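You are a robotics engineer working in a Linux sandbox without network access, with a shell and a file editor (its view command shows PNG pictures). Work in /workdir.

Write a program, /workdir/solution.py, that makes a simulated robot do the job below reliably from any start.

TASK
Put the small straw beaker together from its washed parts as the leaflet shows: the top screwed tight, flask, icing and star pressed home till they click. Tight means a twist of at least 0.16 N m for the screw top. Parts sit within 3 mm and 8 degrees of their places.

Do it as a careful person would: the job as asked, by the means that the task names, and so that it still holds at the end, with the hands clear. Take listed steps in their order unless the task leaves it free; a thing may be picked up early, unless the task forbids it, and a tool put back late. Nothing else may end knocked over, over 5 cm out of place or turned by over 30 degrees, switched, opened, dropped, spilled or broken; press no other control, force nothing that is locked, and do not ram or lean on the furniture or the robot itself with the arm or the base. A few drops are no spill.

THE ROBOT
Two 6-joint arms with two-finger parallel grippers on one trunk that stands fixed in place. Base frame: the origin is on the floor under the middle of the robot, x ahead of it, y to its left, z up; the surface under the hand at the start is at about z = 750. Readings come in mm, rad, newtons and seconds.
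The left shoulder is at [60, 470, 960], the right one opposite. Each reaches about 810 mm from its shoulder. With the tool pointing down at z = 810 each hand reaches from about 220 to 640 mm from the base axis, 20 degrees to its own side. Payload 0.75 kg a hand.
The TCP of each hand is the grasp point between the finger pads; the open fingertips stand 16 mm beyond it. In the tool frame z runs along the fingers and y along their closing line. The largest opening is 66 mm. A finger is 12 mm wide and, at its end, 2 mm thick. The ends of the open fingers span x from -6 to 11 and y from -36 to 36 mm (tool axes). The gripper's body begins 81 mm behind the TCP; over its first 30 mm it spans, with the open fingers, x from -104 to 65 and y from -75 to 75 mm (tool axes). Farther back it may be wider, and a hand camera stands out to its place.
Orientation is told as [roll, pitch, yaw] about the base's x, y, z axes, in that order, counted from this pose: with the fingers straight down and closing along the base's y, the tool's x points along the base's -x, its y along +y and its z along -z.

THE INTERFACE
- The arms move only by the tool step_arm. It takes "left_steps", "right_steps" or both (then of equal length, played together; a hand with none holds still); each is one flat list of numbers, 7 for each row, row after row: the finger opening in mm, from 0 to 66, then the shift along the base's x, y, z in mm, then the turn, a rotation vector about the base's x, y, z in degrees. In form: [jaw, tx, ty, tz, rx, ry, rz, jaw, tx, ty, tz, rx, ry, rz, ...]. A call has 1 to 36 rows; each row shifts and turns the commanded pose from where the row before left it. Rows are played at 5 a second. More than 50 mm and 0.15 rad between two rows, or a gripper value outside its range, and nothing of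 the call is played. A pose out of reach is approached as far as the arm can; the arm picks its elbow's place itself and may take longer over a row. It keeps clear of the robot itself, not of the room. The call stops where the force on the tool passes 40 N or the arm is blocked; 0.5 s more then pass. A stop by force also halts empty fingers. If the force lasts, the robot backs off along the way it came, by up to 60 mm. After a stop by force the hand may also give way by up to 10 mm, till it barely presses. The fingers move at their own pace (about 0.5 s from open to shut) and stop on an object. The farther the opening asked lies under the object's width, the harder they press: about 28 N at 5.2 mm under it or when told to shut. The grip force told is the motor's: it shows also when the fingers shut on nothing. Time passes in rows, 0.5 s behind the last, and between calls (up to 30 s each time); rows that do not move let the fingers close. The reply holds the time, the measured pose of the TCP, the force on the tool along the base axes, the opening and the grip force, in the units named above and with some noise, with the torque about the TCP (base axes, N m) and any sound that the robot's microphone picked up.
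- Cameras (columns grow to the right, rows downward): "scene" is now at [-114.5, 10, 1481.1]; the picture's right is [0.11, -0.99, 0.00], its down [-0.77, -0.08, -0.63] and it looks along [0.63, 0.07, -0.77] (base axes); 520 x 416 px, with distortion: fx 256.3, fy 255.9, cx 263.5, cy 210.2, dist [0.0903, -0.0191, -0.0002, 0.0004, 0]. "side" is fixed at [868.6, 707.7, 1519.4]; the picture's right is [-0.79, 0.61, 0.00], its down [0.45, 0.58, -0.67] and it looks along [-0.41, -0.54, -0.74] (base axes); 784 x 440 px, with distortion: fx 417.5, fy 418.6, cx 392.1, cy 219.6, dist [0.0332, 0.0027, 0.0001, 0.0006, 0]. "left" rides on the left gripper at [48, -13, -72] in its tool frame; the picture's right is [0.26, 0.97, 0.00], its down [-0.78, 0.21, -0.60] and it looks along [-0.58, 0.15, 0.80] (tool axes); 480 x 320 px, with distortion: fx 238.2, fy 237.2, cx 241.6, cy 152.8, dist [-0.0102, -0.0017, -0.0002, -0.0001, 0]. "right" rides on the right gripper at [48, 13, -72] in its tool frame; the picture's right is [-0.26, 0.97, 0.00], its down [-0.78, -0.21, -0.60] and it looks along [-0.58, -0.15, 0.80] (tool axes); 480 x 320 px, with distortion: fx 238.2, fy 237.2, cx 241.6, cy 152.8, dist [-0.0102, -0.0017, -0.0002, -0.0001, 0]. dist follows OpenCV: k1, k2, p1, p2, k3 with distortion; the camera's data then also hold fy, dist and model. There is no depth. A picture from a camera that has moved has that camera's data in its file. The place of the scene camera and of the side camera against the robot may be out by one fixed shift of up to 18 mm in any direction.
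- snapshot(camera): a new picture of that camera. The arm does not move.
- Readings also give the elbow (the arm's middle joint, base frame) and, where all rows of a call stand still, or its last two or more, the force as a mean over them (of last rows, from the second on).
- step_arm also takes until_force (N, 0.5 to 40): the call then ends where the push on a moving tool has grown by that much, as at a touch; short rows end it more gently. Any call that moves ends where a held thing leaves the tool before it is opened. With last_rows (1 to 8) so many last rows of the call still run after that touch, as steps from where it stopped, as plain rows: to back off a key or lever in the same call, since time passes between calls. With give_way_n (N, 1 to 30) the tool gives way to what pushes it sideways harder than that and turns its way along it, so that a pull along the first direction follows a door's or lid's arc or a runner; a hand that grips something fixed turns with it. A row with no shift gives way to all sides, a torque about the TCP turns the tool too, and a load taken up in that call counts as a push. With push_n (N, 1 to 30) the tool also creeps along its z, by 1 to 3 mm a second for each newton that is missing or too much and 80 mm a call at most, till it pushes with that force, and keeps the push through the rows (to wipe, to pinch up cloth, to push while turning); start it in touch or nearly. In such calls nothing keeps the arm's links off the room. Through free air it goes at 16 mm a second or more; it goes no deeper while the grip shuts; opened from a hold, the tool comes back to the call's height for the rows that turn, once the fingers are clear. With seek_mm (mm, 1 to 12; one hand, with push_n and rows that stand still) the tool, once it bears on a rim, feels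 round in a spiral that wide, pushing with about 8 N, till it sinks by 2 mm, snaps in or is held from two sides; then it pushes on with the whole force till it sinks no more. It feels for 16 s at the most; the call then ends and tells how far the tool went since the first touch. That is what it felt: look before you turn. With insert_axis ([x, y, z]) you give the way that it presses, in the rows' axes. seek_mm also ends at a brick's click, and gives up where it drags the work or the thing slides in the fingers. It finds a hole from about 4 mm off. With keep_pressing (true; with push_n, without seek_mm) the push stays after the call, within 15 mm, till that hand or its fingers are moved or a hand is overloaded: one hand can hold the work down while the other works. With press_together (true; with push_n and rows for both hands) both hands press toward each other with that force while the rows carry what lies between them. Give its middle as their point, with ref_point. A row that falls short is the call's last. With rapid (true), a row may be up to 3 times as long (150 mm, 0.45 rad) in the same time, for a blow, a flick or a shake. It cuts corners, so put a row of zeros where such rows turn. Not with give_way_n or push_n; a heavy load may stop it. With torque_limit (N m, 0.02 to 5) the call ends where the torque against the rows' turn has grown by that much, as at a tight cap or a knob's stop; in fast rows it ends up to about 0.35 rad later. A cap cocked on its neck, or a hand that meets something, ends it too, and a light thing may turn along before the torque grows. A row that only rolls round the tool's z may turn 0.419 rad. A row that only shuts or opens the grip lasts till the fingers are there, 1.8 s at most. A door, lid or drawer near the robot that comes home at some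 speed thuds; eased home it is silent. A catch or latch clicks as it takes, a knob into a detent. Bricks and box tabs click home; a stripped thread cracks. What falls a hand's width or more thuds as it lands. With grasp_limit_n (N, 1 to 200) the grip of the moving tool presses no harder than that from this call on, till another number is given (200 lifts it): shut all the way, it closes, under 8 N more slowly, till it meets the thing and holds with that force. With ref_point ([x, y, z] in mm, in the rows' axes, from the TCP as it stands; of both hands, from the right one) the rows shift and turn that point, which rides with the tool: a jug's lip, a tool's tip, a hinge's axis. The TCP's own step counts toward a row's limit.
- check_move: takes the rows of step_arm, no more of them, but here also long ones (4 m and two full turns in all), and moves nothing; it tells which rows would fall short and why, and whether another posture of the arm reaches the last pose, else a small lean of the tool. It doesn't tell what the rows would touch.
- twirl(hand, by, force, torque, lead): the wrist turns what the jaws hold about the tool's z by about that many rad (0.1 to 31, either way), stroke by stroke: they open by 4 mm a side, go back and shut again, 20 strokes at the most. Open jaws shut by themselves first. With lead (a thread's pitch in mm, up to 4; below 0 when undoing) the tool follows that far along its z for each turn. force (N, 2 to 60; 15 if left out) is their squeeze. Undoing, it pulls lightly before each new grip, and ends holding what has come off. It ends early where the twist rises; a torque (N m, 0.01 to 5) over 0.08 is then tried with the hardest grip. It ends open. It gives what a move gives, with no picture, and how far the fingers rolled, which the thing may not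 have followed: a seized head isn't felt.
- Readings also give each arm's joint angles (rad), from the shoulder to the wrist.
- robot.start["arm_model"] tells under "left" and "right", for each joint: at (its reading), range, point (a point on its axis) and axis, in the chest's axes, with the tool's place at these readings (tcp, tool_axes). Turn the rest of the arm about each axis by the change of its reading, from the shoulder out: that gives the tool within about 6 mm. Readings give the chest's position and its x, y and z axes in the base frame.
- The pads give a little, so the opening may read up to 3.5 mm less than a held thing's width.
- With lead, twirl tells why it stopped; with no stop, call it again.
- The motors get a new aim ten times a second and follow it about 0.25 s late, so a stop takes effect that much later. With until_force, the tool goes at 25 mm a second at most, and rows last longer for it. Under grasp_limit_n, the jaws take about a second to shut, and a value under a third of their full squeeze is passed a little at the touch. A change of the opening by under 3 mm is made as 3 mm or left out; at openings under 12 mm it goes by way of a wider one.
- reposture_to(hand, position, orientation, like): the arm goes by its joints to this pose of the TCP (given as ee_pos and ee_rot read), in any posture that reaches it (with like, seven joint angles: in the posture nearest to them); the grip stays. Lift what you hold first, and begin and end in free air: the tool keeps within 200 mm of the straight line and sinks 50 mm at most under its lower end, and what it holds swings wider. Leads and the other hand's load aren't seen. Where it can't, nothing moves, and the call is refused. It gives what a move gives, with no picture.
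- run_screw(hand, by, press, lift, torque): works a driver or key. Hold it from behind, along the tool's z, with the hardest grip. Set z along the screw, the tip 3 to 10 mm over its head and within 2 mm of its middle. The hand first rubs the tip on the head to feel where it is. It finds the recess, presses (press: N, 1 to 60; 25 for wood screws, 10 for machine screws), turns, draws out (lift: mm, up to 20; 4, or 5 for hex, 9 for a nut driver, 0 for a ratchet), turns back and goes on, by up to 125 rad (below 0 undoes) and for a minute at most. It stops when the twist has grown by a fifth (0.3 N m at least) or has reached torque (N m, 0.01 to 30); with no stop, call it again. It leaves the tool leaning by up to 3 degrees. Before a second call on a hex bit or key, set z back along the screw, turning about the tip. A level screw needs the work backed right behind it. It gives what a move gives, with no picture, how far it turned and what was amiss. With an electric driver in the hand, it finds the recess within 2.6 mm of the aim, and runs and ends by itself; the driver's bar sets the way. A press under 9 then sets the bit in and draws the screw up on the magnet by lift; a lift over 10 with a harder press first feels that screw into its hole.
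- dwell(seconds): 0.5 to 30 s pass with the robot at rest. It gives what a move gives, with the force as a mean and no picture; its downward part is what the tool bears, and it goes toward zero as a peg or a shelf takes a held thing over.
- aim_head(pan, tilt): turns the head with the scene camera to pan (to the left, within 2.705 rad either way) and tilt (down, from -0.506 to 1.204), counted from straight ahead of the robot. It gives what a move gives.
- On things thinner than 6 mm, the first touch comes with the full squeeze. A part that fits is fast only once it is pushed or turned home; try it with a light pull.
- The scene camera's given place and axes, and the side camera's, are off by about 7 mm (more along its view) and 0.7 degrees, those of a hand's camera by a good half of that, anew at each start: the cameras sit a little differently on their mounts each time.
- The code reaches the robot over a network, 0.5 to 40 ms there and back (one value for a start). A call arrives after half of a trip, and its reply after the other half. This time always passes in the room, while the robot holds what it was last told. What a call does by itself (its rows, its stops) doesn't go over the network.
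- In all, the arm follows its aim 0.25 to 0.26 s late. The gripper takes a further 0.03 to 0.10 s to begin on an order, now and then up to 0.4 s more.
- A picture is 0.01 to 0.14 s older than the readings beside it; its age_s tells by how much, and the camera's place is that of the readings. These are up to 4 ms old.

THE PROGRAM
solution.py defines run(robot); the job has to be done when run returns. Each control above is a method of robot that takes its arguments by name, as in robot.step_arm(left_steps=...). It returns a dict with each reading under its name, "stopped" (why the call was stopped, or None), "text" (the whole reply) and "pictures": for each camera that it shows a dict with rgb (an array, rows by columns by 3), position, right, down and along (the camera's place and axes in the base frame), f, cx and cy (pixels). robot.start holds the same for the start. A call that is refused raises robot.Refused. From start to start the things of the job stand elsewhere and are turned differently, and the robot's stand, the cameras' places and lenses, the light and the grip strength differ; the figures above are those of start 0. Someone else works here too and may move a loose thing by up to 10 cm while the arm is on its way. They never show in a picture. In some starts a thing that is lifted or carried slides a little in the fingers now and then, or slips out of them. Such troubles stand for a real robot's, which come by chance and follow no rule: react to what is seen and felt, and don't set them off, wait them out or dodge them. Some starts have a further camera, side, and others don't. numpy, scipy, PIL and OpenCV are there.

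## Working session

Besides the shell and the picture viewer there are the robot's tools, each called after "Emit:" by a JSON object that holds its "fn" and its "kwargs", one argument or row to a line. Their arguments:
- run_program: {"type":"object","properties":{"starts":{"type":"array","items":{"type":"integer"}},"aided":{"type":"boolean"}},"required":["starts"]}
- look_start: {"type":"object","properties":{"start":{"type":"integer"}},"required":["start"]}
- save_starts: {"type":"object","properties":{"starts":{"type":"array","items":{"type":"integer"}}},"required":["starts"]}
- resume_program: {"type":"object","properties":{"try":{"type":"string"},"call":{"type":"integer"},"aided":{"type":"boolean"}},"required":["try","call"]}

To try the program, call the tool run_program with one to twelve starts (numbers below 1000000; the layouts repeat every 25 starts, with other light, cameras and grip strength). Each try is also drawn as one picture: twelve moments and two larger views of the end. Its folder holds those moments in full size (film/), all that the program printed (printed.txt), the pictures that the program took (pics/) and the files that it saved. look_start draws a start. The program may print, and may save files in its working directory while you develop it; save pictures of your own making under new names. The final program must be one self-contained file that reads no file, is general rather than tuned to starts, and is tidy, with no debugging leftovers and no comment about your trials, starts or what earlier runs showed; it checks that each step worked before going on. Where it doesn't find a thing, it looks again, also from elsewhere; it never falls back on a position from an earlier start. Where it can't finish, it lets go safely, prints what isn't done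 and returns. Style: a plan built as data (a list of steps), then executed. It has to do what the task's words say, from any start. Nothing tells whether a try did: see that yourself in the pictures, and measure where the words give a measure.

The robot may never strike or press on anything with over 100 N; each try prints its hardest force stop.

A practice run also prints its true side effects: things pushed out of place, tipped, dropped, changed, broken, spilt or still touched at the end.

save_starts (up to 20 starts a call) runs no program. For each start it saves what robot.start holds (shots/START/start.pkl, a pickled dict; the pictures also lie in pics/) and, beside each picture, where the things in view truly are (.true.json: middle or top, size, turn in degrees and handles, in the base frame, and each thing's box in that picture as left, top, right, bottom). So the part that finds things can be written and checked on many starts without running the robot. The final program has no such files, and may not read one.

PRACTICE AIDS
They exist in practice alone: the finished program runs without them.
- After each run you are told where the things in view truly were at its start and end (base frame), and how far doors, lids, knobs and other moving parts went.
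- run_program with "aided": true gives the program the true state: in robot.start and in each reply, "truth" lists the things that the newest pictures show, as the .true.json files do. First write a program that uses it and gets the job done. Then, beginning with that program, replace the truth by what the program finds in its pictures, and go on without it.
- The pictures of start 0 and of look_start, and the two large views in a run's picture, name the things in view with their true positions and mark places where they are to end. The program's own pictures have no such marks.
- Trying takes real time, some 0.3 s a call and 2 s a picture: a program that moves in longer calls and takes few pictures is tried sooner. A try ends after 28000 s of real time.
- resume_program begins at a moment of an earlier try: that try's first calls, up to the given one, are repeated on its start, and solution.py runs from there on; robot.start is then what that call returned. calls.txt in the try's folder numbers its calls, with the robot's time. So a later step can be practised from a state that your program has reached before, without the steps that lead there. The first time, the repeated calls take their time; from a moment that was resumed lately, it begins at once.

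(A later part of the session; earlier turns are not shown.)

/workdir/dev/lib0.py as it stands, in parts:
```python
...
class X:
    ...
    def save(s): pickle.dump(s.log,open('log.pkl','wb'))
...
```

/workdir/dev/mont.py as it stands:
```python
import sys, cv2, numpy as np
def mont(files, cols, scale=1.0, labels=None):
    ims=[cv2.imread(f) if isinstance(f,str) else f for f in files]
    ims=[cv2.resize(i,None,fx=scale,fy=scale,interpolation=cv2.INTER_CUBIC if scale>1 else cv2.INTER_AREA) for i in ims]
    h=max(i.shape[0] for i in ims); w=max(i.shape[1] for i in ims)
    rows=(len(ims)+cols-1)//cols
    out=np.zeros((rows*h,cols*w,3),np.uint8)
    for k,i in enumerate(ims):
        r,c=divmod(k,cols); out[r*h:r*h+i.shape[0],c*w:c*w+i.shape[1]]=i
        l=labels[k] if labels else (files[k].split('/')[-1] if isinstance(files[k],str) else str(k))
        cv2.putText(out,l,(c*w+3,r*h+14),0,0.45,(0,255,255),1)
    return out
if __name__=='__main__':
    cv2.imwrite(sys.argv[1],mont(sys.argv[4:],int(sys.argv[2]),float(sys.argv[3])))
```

View /workdir/view/b.png

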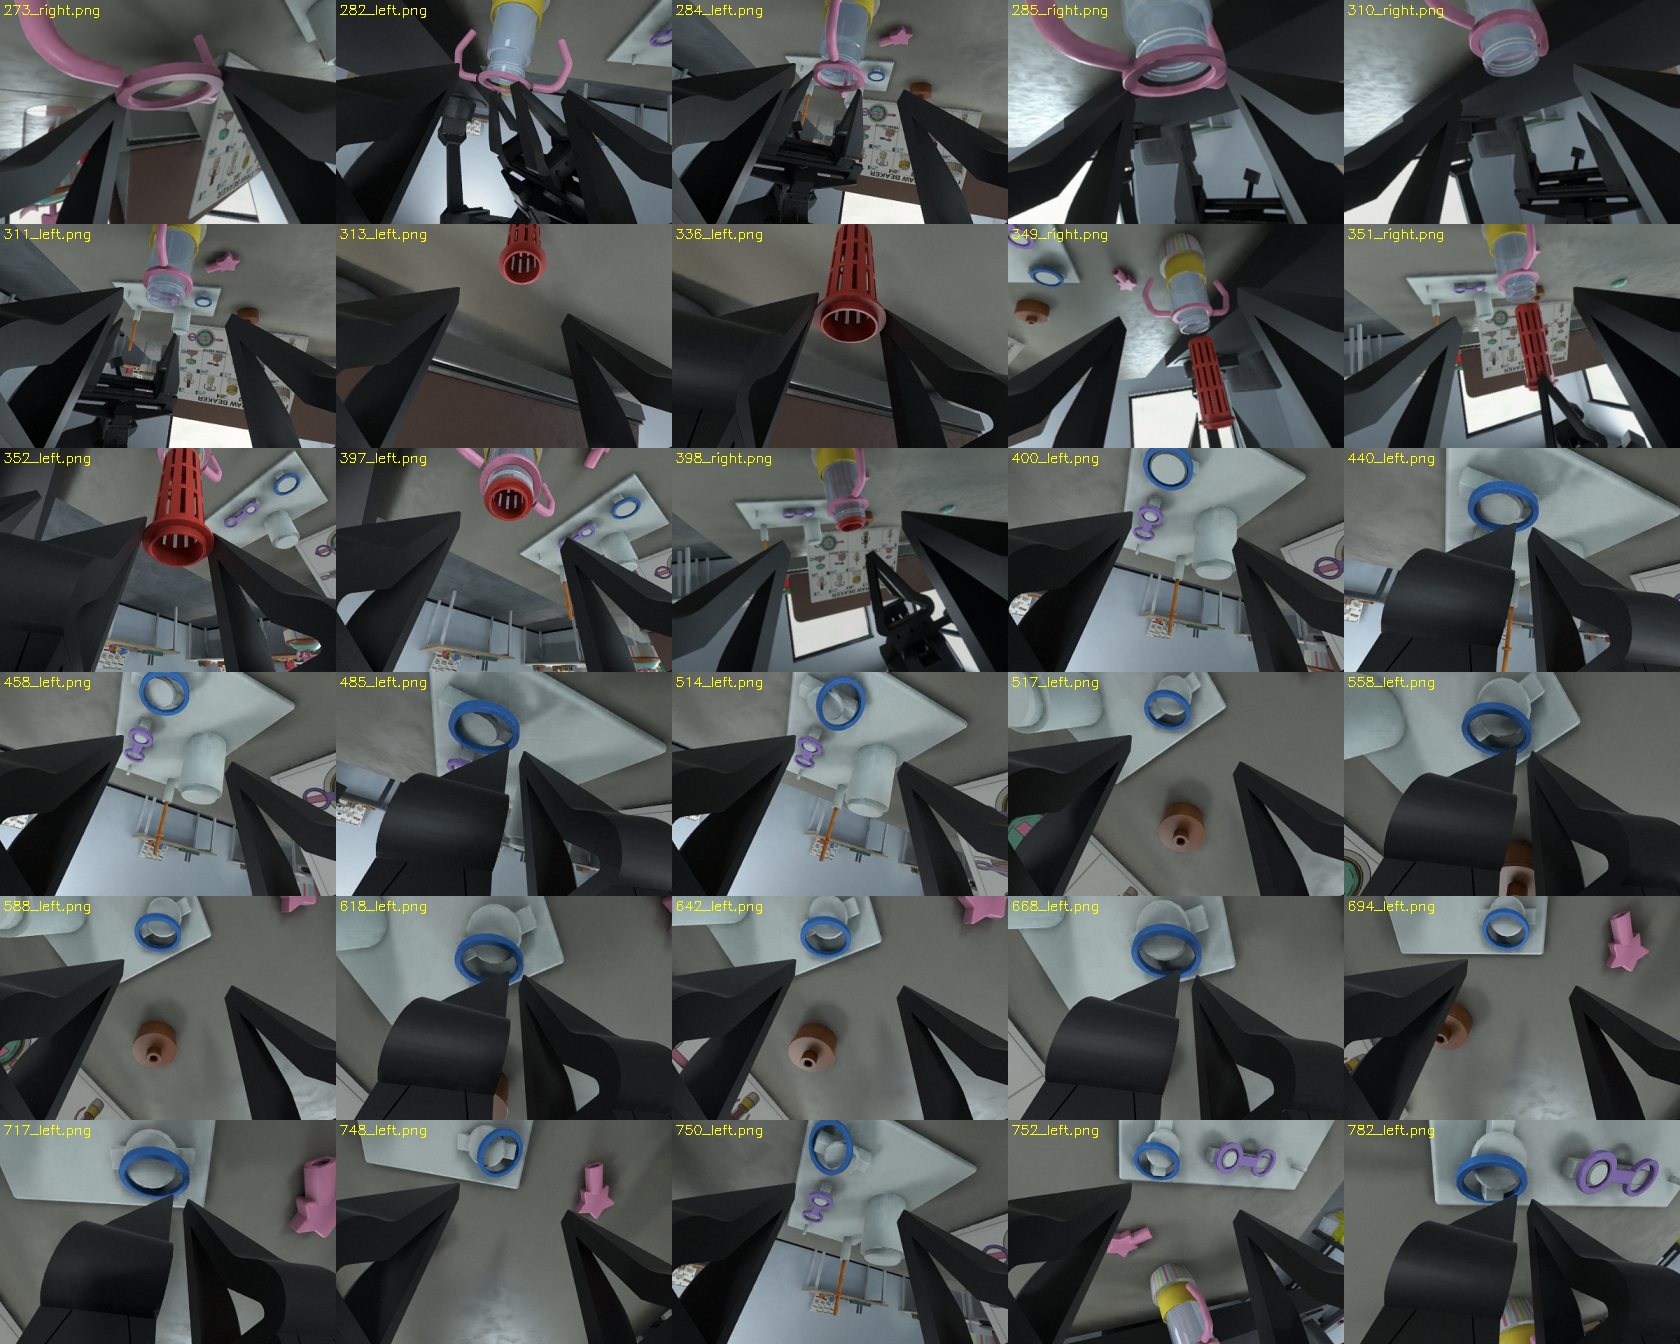

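```bash
cd /workdir; R=runs/074_start520/pics; python - <<'E'
from PIL import Image
R='runs/074_start520/pics/'
ims=[]
for n in ['400','440','458','485','514','558']:
    im=Image.open(R+n+'_left.png').crop((140,0,340,150)).resize((600,450),Image.LANCZOS)
    ims.append(im)
o=Image.new('RGB',(1800,900))
for i,im in enumerate(ims): o.paste(im,(600*(i%3),450*(i//3)))
o.save('view/a.png')
E
awk '$1>=398 && $1<=516' runs/074_start520/calls.txt | awk '{printf "%s:%s:%s ", $1,$2,substr($4,1,4)}'; cat src/e_motion.py
```

```text
398:540.5:step 399:541.2:step 400:541.9:step 401:543.2:step 402:543.9:step 403:544.6:step 404:545.3:step 405:546.0:step 406:546.0:snap 407:546.8:step 408:547.5:step 409:548.3:step 410:549.0:step 411:549.7:step 412:550.4:step 413:551.1:step 414:552.5:step 415:553.8:step 416:554.7:step 417:555.5:step 418:556.3:step 419:557.0:step 420:558.1:step 421:558.8:repo 422:559.6:repo 423:561.0:step 424:561.0:snap 425:562.0:step 426:562.9:step 427:563.8:step 428:564.5:step 429:565.2:step 430:566.0:step 431:566.7:step 432:567.4:step 433:568.1:step 434:568.8:step 435:569.5:step 436:570.5:step 437:571.2:step 438:571.9:step 439:572.6:step 440:573.9:step 441:574.6:step 442:575.4:step 443:576.2:step 444:576.9:step 445:577.6:step 446:578.3:step 447:579.0:step 448:579.8:step 449:580.5:step 450:580.5:snap 451:581.3:step 452:582.0:step 453:582.7:step 454:583.4:step 455:584.2:step 456:584.9:step 457:585.6:step 458:586.3:step 459:587.0:step 460:587.8:step 461:588.5:step 462:589.2:step 463:590.0:step 464:590.7:step 465:591.5:step 466:592.3:step 467:593.6:step 468:594.9:step 469:595.7:step 470:596.4:step 471:597.1:step 472:597.8:step 473:598.5:step 474:599.8:step 475:600.6:repo 476:601.4:repo 477:602.7:step 478:602.7:snap 479:608.8:step 480:613.5:step 481:613.5:snap 482:614.5:step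 483:615.4:step 484:616.3:step 485:617.0:step 486:617.7:step 487:618.5:step 488:619.2:step 489:619.9:step 490:620.6:step 491:621.5:step 492:622.3:step 493:623.1:step 494:623.8:step 495:624.5:step 496:625.3:step 497:626.0:step 498:626.7:step 499:627.5:step 500:628.2:step 501:628.9:step 502:629.7:step 503:630.4:step 504:631.1:step 505:631.9:step 506:632.6:step 507:633.3:step 508:635.0:step 509:635.8:step 510:636.5:step 511:637.2:step 512:637.9:step 513:639.1:step 514:639.9:step 515:640.6:step 516:641.3:step 

# ---------------------------------------------------------------- moving the arms

JOINT_STIFFNESS = np.array([60, 350, 300, 15, 55, 15]) * 1000.0
JOINT_PLAY = np.array([7, 20, 12, 4, 2, 8]) / 1000.0
JOINT_SAG = np.array([0, 15, 10, 0, 0, 0]) / 1000.0
LEAST_SLACK = np.array([0.1, 0.05, 0.1, 0.1, 0.1, 0.1])
LINK_RADIUS = 45.0
PLATFORM_EDGE, PLATFORM_TOP = 186.0, 837.0
PARKED = {hand: joints_for(hand, frame((270, 440 * SIDE[hand], 1020), tool_rotation(-0.3 * SIDE[hand], 0.2))) for hand in HANDS}


class Setback(Exception):
    """Something did not go as planned; the step is taken again from a fresh look."""


class Slip(Setback):
    """What the fingers held has left them."""

    def __init__(self, message, arm):
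        super().__init__(message)
        self.arm = arm


class Shortfall(Setback):
    """The arm did not get to where it was told to go."""


def strain(joints):
    """How awkward a posture is: next to a limit, stretched out, or with the wrist nearly straight."""
    if joints is None:
        return np.inf
    slack = np.minimum(joints - JOINT_LOW, JOINT_HIGH - joints)
    slack[1], slack[2], slack[4] = min(slack[1], joints[1] + 0.9), min(slack[2], joints[2] - 0.4), min(slack[4], joints[4] - 0.1)
    if (slack < LEAST_SLACK).any():
        return np.inf
    return 0.03 * (slack ** -2.0).sum() + 0.15 * joints[3] ** 2 + 0.03 * joints[5] ** 2


def way_in(tool):
    """The direction in which a hand comes to its grasp: along its own axis, but steeper if that leans little."""
    return unit(tool[:3, 2] * [1, 1, 1.6])


def backed_off(tool, distance):
    return shifted(tool, -distance * way_in(tool))


def finger_distance(points, opening):
    """About how far points in the tool's frame are from the fingers."""
    x, y, z = points.T
    back, side = FINGER_TIP - z, np.abs(y) - opening / 2
    beyond = np.array([np.maximum(-back, back - 98),
                       np.maximum(-side, np.maximum(0.92 * (side - 1.8 - 0.44 * back), side - 28)),
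                       np.maximum(np.maximum(0.94 * (-2.5 - 0.36 * back - x), 0.97 * (x - 9 - 0.24 * back)), np.abs(x) - 29)])
    return np.linalg.norm(np.maximum(beyond, 0), axis=0) + np.minimum(beyond.max(0), 0)


def box_distance(points):
    beyond = np.abs(points[:, None] - HAND_BOXES.mean(1)) - np.diff(HAND_BOXES, axis=1)[:, 0] / 2
    return (np.linalg.norm(np.maximum(beyond, 0), axis=2) + np.minimum(beyond.max(2), 0)).min(1)


def link_distance(points, start, end):
    along = np.clip((points - start) @ (end - start) / ((end - start) @ (end - start)), 0, 1)
    return np.linalg.norm(points - start - along[:, None] * (end - start), axis=1) - LINK_RADIUS


def hand_corners(opening):
    tips = [(x, y * (opening / 2 + 1.8), FINGER_TIP) for x in (-2.5, 9) for y in (-1, 1)]
    knuckles = [(x, y * (opening / 2 + 28), -44) for x in (-29, 29) for y in (-1, 1)]
    return np.vstack([tips, knuckles, HAND_PIECES[0].mesh.vertices])


def platform_gap(points):
    return np.maximum(points[:, 2] - PLATFORM_TOP, points[:, 0] - PLATFORM_EDGE).min()


def headroom(points):
    """How high the lowest of the points is over the table or the robot's platform."""
    return min(points[:, 2].min() - TABLE, platform_gap(points))


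class Room:
    """Points of everything that an arm has to keep clear of."""
    CELL, FAR = 24.0, 40.0

    def __init__(self, clouds):
        self.points = np.vstack([*clouds, (0, 0, -1000)])
        cells, self.cell_of = np.unique(np.round(self.points / self.CELL), axis=0, return_inverse=True)
        self.cells, self.tree = cells * self.CELL, cKDTree(self.points)

    def gap(self, arm, joints, opening, load=None):
        """The least distance of the hand, the forearm and a load in the tool's frame from the points."""
        tool, elbow, wrist = arm.links(joints)

        def distance(points):
            local = apply(inverse(tool), points)
            bulky = np.minimum(box_distance(local), link_distance(points, elbow, wrist))
            return np.minimum(finger_distance(local, opening), bulky - np.clip(0.65 * bulky, 0, 6))

        rough = distance(self.cells)
        near = self.points[(rough < min(rough.min() + self.CELL, self.FAR) + self.CELL)[self.cell_of.ravel()]]
        gap = min(distance(near).min(initial=self.FAR), headroom(apply(tool, hand_corners(opening))))
        if load is not None:
            carried = apply(tool, load)
            gap = min(gap, headroom(carried), self.tree.query(carried, distance_upper_bound=self.FAR)[0].min())
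        return gap

    def hides(self, eye, point, spare):
        """Whether something stands between the eye and the last stretch before the point."""
        ray = point + np.arange(spare, np.linalg.norm(eye - point), 6)[:, None] * unit(eye - point)
        return self.tree.query(ray, distance_upper_bound=10)[0].min(initial=10) < 10 or headroom(ray) < 25


class Arm:
    """One arm: its calibration, what it was last told, and what it holds."""

    def __init__(self, rig, hand):
        self.rig, self.hand = rig, hand
        self.calibration = Calibration(hand)
        self.aim, self.slack, self.jaw = self.joints, np.zeros(6), OPEN
        self.way, self.drag = np.zeros(3), 0.0
        self.held = self.hold = None
        self.steadying = self.astray = False

    @property
    def posture(self):
        reading, hand = self.rig.reading, self.hand
        rotation = Rotation.from_euler("xyz", reading[f"{hand}_ee_rot"]).as_matrix() @ TOOL_DOWN
        return Posture(frame(reading[f"{hand}_ee_pos"], rotation), np.delete(reading[f"{hand}_joint angles"], 2),
                       reading[f"{hand}_width"])

    @property
    def joints(self):
        posture = self.posture
        exact = joints_for(self.hand, posture.pose)
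        return exact if exact is not None and np.abs(exact - posture.joints).max() < 0.03 else posture.joints

    @property
    def pose(self):
        return self.calibration.tool(self.posture)

    @property
    def force(self):
        return np.array(self.rig.reading[f"{self.hand}_ft_force"])

    @property
    def held_pose(self):
        return self.pose @ self.held.pose

    @property
    def load(self):
        return None if self.held is None else apply(self.held.pose, self.held.part.sparse)

    def links(self, joints):
        tool, elbow, wrist = forward(self.hand, joints + self.calibration.zeros())
        base = self.calibration.base()
        return base @ tool, apply(base, elbow), apply(base, wrist)

    def solve(self, pose):
        joints = joints_for(self.hand, inverse(self.calibration.base()) @ pose)
        return None if joints is None else joints - self.calibration.zeros()

    def cloud(self, joints=None):
        """Points of the hand, its load and the forearm, as the other arm has to respect them."""
        tool, elbow, wrist = self.links(self.joints if joints is None else joints)
        pieces = [HAND_PIECES[side].sparse + side * self.posture.width / 2 * Y for side in (-1, 0, 1)]
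        pieces += [] if self.held is None else [self.load]
        girth = LINK_RADIUS * np.vstack([np.eye(3), -np.eye(3)])
        return np.vstack([apply(tool, np.vstack(pieces)), *(np.linspace(elbow, wrist, 12) + out for out in girth)])

    def follow(self, postures, pace=40.0, rest=0, **options):
        """Moves by the joints through the postures, at most pace mm a row."""
        before, poses = self.aim, [forward(self.hand, self.aim)[0]]
        for start, end in zip([self.aim, *postures], postures):
            probes = [forward(self.hand, joints)[0] for joints in np.linspace(start, end, 9)]
            need = max(max(np.linalg.norm((b - a)[:3, 3]) / pace, np.linalg.norm(twist_between(a, b)) / 0.14)
                       for a, b in zip(probes, probes[1:]))
            count = int(max(8 * need, np.abs(end - start).max() / 0.16)) + 1
            poses += [forward(self.hand, joints)[0] for joints in np.linspace(start, end, count + 1)[1:]]
            self.aim, self.slack = end, np.clip(self.slack + end - start, -JOINT_PLAY / 2, JOINT_PLAY / 2)
        poses += poses[-1:] * rest
        rows = [[self.jaw, *(b - a)[:3, 3], *twist_between(a, b) / DEG] for a, b in zip(poses, poses[1:])]
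        for first in range(0, len(rows), 36):
            steps = {f"{self.hand}_steps": np.ravel(rows[first:first + 36]).tolist()}
            reply = self.rig.call("step_arm", **steps, **options)
            if reply is None or "out of reach" in reply["text"]:
                self.aim, self.astray = before if len(rows) == 1 else self.joints - JOINT_SAG, True
                raise Shortfall(f"the {self.hand} arm fell short")
            if reply["stopped"]:
                self.aim = self.joints
                message = f"the {self.hand} arm was stopped: {reply['stopped']}"
                raise Slip(message, self) if "left the tool" in message else Setback(message)
        if np.abs(self.joints - self.aim).max() > 0.25:
            self.aim, self.astray = self.joints - JOINT_SAG, True
            raise Shortfall(f"the {self.hand} arm is not where it was sent")

    def settle(self):
        """Tells the arm outright the pose that it stands in, so that later rows count from a known one."""
        joints = self.joints
        pose = forward(self.hand, joints - JOINT_SAG)[0]
        self.astray = not self.rig.call(
            "reposture_to", hand=self.hand, position=pose[:3, 3].tolist(), like=np.insert(joints, 2, 0).tolist(),
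            orientation=Rotation.from_matrix(pose[:3, :3] @ TOOL_DOWN).as_euler("xyz").tolist())
        self.aim = self.aim if self.astray else joints - JOINT_SAG

    def set_jaw(self, opening, squeeze=200):
        self.jaw = float(opening)
        self.follow([], rest=3, grasp_limit_n=squeeze)

    def nudge(self, point, shift, twist=np.zeros(3), push=np.zeros(3)):
        """Shifts the aim, turns it about a point of the tool and adds a push there, taking up the joints' play."""
        aim = self.links(self.aim)[0]
        rotation = turn(twist) @ aim[:3, :3]
        joints = self.solve(frame(apply(aim, point) + shift - rotation @ point, rotation))
        if joints is None or np.abs(joints - self.aim).max() > 0.6:
            raise Setback(f"the {self.hand} arm is at the end of its reach")
        levers = [apply(self.links(self.aim + 1e-4 * joint)[0], point) - apply(aim, point) for joint in np.eye(6)]
        change = joints - self.aim + 1e4 * np.dot(levers, push) / JOINT_STIFFNESS
        play = (np.sign(change) * JOINT_PLAY / 2 - self.slack) * np.minimum(np.abs(change) / 0.002, 1)
        self.follow([self.aim + change + play], pace=20)

    def miss(self, goal, point, way):
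        """How far the point still has to go along the way, how far it is off that line, and the turn to make."""
        pose = self.pose
        miss = apply(goal, point) - apply(pose, point)
        twist = twist_between(pose, goal)
        return miss @ way, miss - (miss @ way) * way, twist * (np.linalg.norm(twist) > 0.7 * DEG)

    def glide(self, goal, way, point=np.zeros(3), within=1.5, pace=20.0, feel=7.0):
        """Steers a point of the tool along a line to the goal; gives the distance left if it met something.

        That is where the push has grown by feel over the drag of the joints, as last felt going this way.
        """
        if way @ self.way < 0.95:
            self.way, self.drag = way, -self.force @ way + 8
        stalled = False
        for _ in range(60):
            ahead, aside, twist = self.miss(goal, point, way)
            off = np.linalg.norm(aside)
            note(f"   glide ahead {ahead:.1f} off {np.round(aside, 1)} twist {np.linalg.norm(twist) / DEG:.1f} push {-self.force @ way:.1f}")  #dbg
            if ahead < 0.7 and off < within:
                break
            step = np.clip(0.7 * (ahead - 1), 1.0, pace)
            if stalled:
                self.nudge(point, step * way)
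            else:
                step *= ahead >= 0.7 and off < within + 0.25 * ahead
                overshoot = max(-ahead - 0.5, 0)
                self.nudge(point, 0.7 * (aside - overshoot * way) + step * way, 0.5 * twist)
            left, push = self.miss(goal, point, way)[0], -self.force @ way
            stalled = step > 0 and left > 0.7 and ahead - left < 0.3 * step
            freely = ahead - left > max(0.7 * step, 0.8)
            if push > self.drag + feel * (1 + freely):
                self.nudge(point, -0.5 * step * way)
                note(f"   met at {left:.1f} push {push:.1f} free {self.drag:.1f}")  #dbg
                return max(left, 0.1)
            if freely:
                self.drag = min(push, self.drag + 1)
        return 0.0

    def press(self, goal, point, force):
        """Pushes a point of the tool straight down, ever harder, till a click, a slip past the goal or that force."""
        start, added = self.force[2], 0
        while added < 2 * force and self.force[2] < min(start + force, 33) and not self.rig.clicks:
            ahead, aside, twist = self.miss(goal, point, -Z)
            if ahead < -5:
                break
            try:
                self.nudge(point, 0.5 * aside, 0.4 * twist, -3 * Z)
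            except Shortfall:
                return
            added += 3
            note(f"   press {added} left {self.miss(goal, point, -Z)[0]:.1f} off {np.round(aside, 1)} force {self.force}")  #dbg
        self.nudge(point, np.zeros(3), push=np.clip(self.force[2] - start, 0, added) * Z)

    def roll(self, angle, pitch=0.0):
        """Rolls the hand clockwise, following a thread of that pitch down; gives the twist against it, in N m."""
        joints = self.solve(shifted(self.links(self.aim)[0], -pitch * angle / (2 * np.pi) * Z))
        self.follow([joints - SIDE[self.hand] * angle * np.eye(6)[5]])
        return self.rig.reading[f"{self.hand}_wrist_torque"][2]

    def back_away(self):
        """Draws the fingers out the way that they would come in."""
        tool = self.pose
        self.glide(backed_off(tool, 22), -way_in(tool), np.array([FINGER_MIDDLE, 0, FINGER_TIP]), within=4, pace=8, feel=20)
        joints = self.solve(backed_off(tool, 60))
        self.follow([self.raised(self.aim, 30) if strain(joints) == np.inf else joints - JOINT_SAG], pace=15, rest=1)

    def raised(self, joints, height):
        """A posture with the tool higher, and nearer to the shoulder if need be."""
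        pose = self.links(joints)[0]
        inward = unit((SHOULDER[self.hand] - pose[:3, 3]) * [1, 1, 0])
        for pull in (0, 0.3, 0.7):
            higher = self.solve(shifted(pose, height * (Z + pull * inward)))
            if strain(higher) < np.inf and np.abs(higher - joints).max() < 1.2:
                return higher
        return joints - height / 500 * np.eye(6)[1]

    def route(self, goal, room):
        """Postures that lead to the goal clear of the room, and well above the table between the ends."""
        ends, load, opening = [self.joints, goal], self.load, self.posture.width
        extent = hand_corners(opening) if load is None else np.vstack([hand_corners(opening), load])
        tools = [self.links(joints)[0] for joints in ends]
        gaps = np.array([room.gap(self, joints, opening, load) for joints in ends])
        heights = np.array([headroom(apply(tool, extent)) for tool in tools])

        def clear(start, end):
            count = int(np.abs(end - start) @ [30, 30, 25, 10, 12, 6]) + 2
            for share in np.random.default_rng(0).permutation(np.linspace(0, 1, count)):
                joints = start + share * (end - start)
                tool = self.links(joints)[0]
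                away = np.array([(tool - near)[:3, 3] for near in tools])
                floor = min(100, *(heights - 6 + 0.5 * np.linalg.norm(away[:, :2], axis=1)))
                margin = min(22, *(gaps - 3 + 0.12 * np.linalg.norm(away, axis=1)))
                if headroom(apply(tool, extent)) < floor or room.gap(self, joints, opening, load) < margin:
                    return False
            return True

        if clear(*ends):
            return [goal]
        random, trees = np.random.default_rng(0), [[[end]] for end in ends]
        for attempt in range(500):
            mine, theirs, scale = trees[attempt % 2], trees[1 - attempt % 2], min(attempt / 40, 1)
            path = mine[int(len(mine) * random.random() ** 2)]
            stop = self.raised(path[-1], random.uniform(40 - 40 * scale, 110))
            stop = stop + scale * (random.uniform(0, 0.5) * (PARKED[self.hand] - stop) * (random.random(6) < 0.6)
                                   + random.normal(size=6) * [0.08, 0.06, 0.1, 0.1, 0.1, 0.2])
            if strain(stop) < np.inf and clear(path[-1], stop):
                mine.append([*path, stop])
                for rest in sorted(theirs, key=lambda rest: np.abs(rest[-1] - stop).sum())[:2]:
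                    if clear(stop, rest[-1]):
                        return shortened([*path, stop, *rest[::-1]][::1 - attempt % 2 * 2], clear)
        return None


def shortened(path, clear):
    """The stops after the path's start, without those that can be passed by."""
    if len(path) == 1:
        return []
    farthest = next(k for k in range(len(path) - 1, 0, -1) if k == 1 or clear(path[0], path[k]))
    return [path[farthest], *shortened(path[farthest:], clear)]


class Rig:
    """The robot, its latest readings and what it has heard."""

    def __init__(self, robot):
        self.robot, self.reading, self.clicks = robot, robot.start, 0
        self.arms = {hand: Arm(self, hand) for hand in HANDS}
        for hand, arm in self.arms.items():
            view = self.view(hand, robot.start)
            arm.calibration.told_mount = inverse(arm.posture.pose) @ view.told
            calibrate_mount(view)

    def call(self, control, **arguments):
        """The reply to a control; None if it was refused."""
        try:
            self.reading = getattr(self.robot, control)(**arguments)
        except self.robot.Refused as refusal:
            print(f"{control} was refused: {refusal}")
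            note(f"REFUSED {control}: {refusal}")  #dbg
            return None
        self.listen(self.reading)
        log_reply(self.reading, self, arguments)  #dbg
        return self.reading

    def listen(self, reply):
        sounds = [line for line in reply["text"].splitlines() if line.startswith("heard")]
        self.clicks += any("click" in sound or "snap" in sound for sound in sounds)

    def view(self, hand, reply=None):
        reply = reply or self.robot.snapshot(camera=hand)
        self.listen(reply)
        log_view(self, hand, reply)  #dbg
        return View(hand, reply["pictures"][hand], {name: arm.posture for name, arm in self.arms.items()},
                    {name: arm.calibration for name, arm in self.arms.items()})
```

View /workdir/view/a.png

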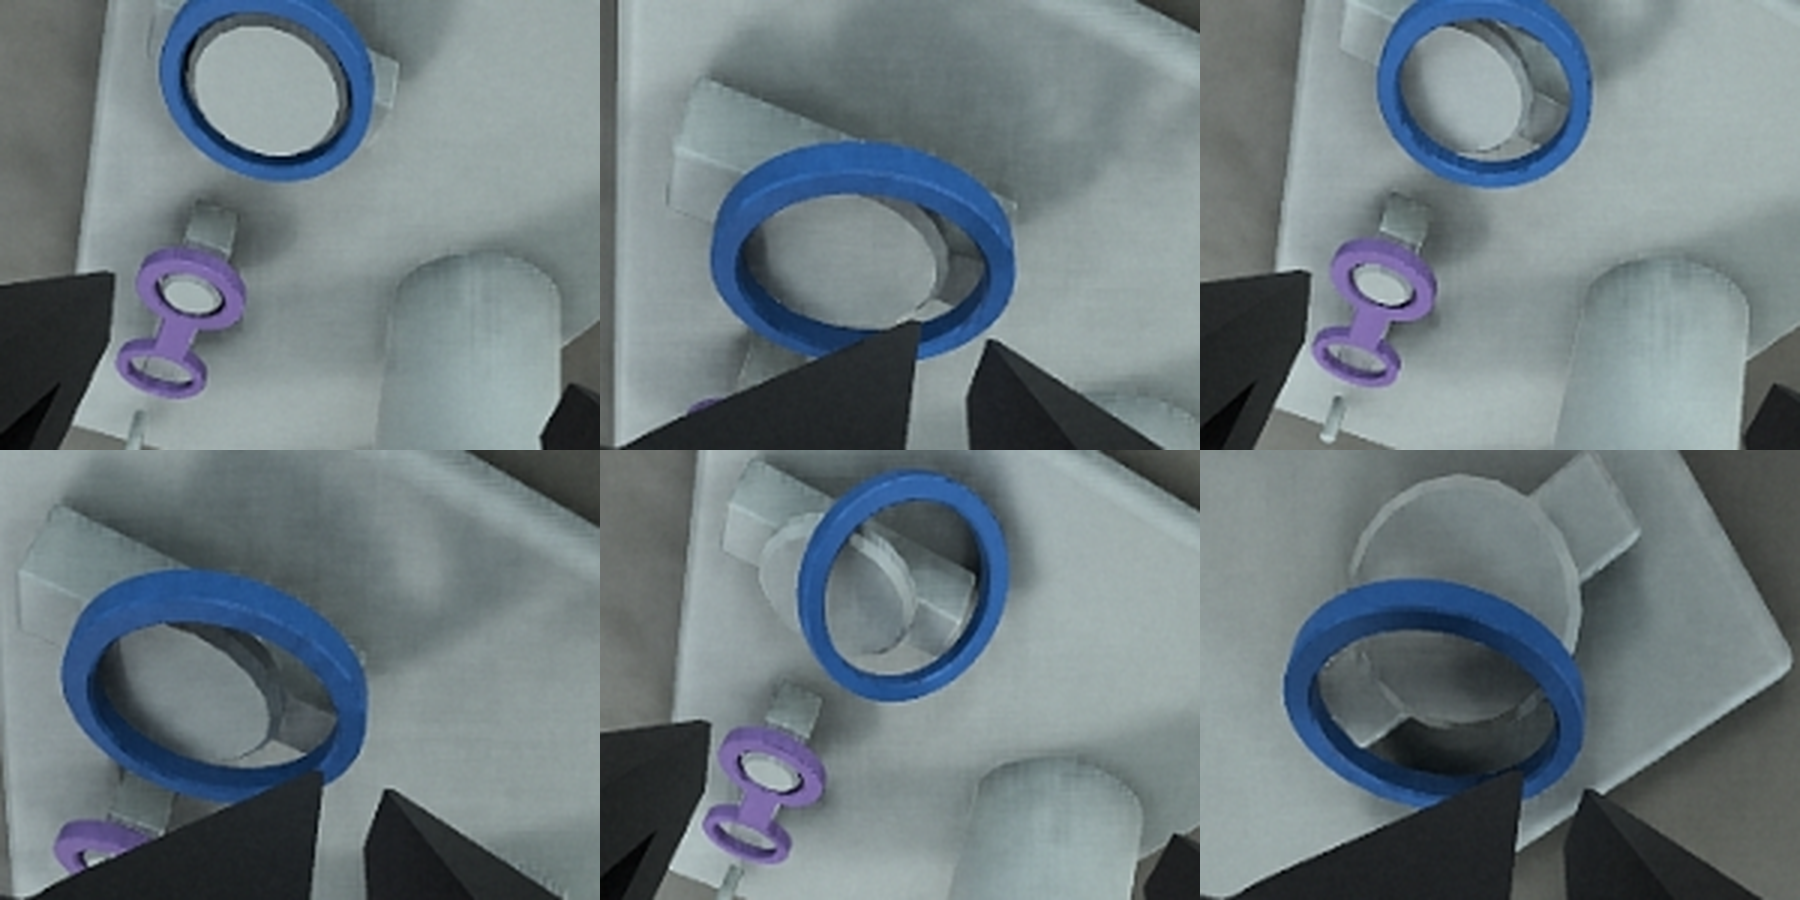

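```bash
cd /workdir; R=runs/074_start504/pics; ls -v $R | grep png | tr '\n' ' '; python dev/mont.py view/b.png 5 0.7 $(ls -v $R/*.png | tail -46 | head -30); grep -h -A2 'Part("seal"' dev/bak/*.py | grep -i grip | sort | uniq -c | cut -c1-220
```

```text
000_left.png 000_right.png 000_scene.png 000_side.png 005_left.png 008_left.png 010_left.png 012_left.png 015_left.png 017_left.png 020_right.png 022_right.png 025_right.png 027_right.png 030_right.png 032_right.png 035_left.png 056_left.png 059_left.png 080_left.png 084_left.png 103_left.png 113_right.png 115_right.png 116_left.png 155_left.png 156_right.png 159_left.png 175_left.png 181_right.png 183_right.png 184_left.png 202_left.png 203_right.png 206_right.png 226_right.png 232_left.png 234_left.png 235_right.png 263_right.png 264_left.png 268_left.png 270_left.png 272_left.png 288_left.png 298_right.png 300_right.png 301_left.png 353_left.png 354_right.png 358_right.png 391_right.png 408_right.png 416_left.png 418_left.png 419_right.png 457_right.png 458_left.png 462_left.png 481_left.png 489_right.png 492_right.png 493_left.png 521_left.png 522_right.png 526_right.png 527_left.png 551_left.png 552_right.png 653_left.png 654_right.png 754_left.png 755_right.png 828_left.png 829_right.png 866_left.png 867_right.png 870_left.png 872_left.png 874_right.png 897_right.png 903_left.png 905_left.png 906_right.png 963_right.png 964_left.png 966_right.png 984_right.png 989_left.png 992_left.png 993_right.png 1028_right.png 1029_left.png 1032_left.png 1049_left.png 1055_right.png 1057_right.png 1058_left.png 1104_left.png 1105_right.png 1108_left.png 1129_left.png 1136_right.png 1138_right.png 1139_left.png 1183_left.png 1185_left.png 1187_left.png 1189_left.png 1192_right.png 1195_right.png 1200_left.png 1202_left.png 1204_left.png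 1206_left.png 1208_right.png 1210_right.png 1215_left.png 1217_left.png 1219_left.png 1221_left.png 1224_right.png 1226_right.png 1231_left.png 1233_left.png 1235_left.png 1237_left.png 1240_right.png 1242_right.png 1247_left.png 1249_left.png 1252_left.png 1254_left.png 1256_right.png 1258_right.png 1263_left.png 1265_left.png 1267_left.png 1269_left.png 1271_right.png 1273_right.png       3                 for spins, cost in (((-8, 0, 8, 172, 180, 188), 0), (Grip.spins, 6))]),
      3          grips=[Grip(8.2, 3.5, 0, 200, spins, closing=19.3, leans=(30,), corner=4.1, cost=cost)
```

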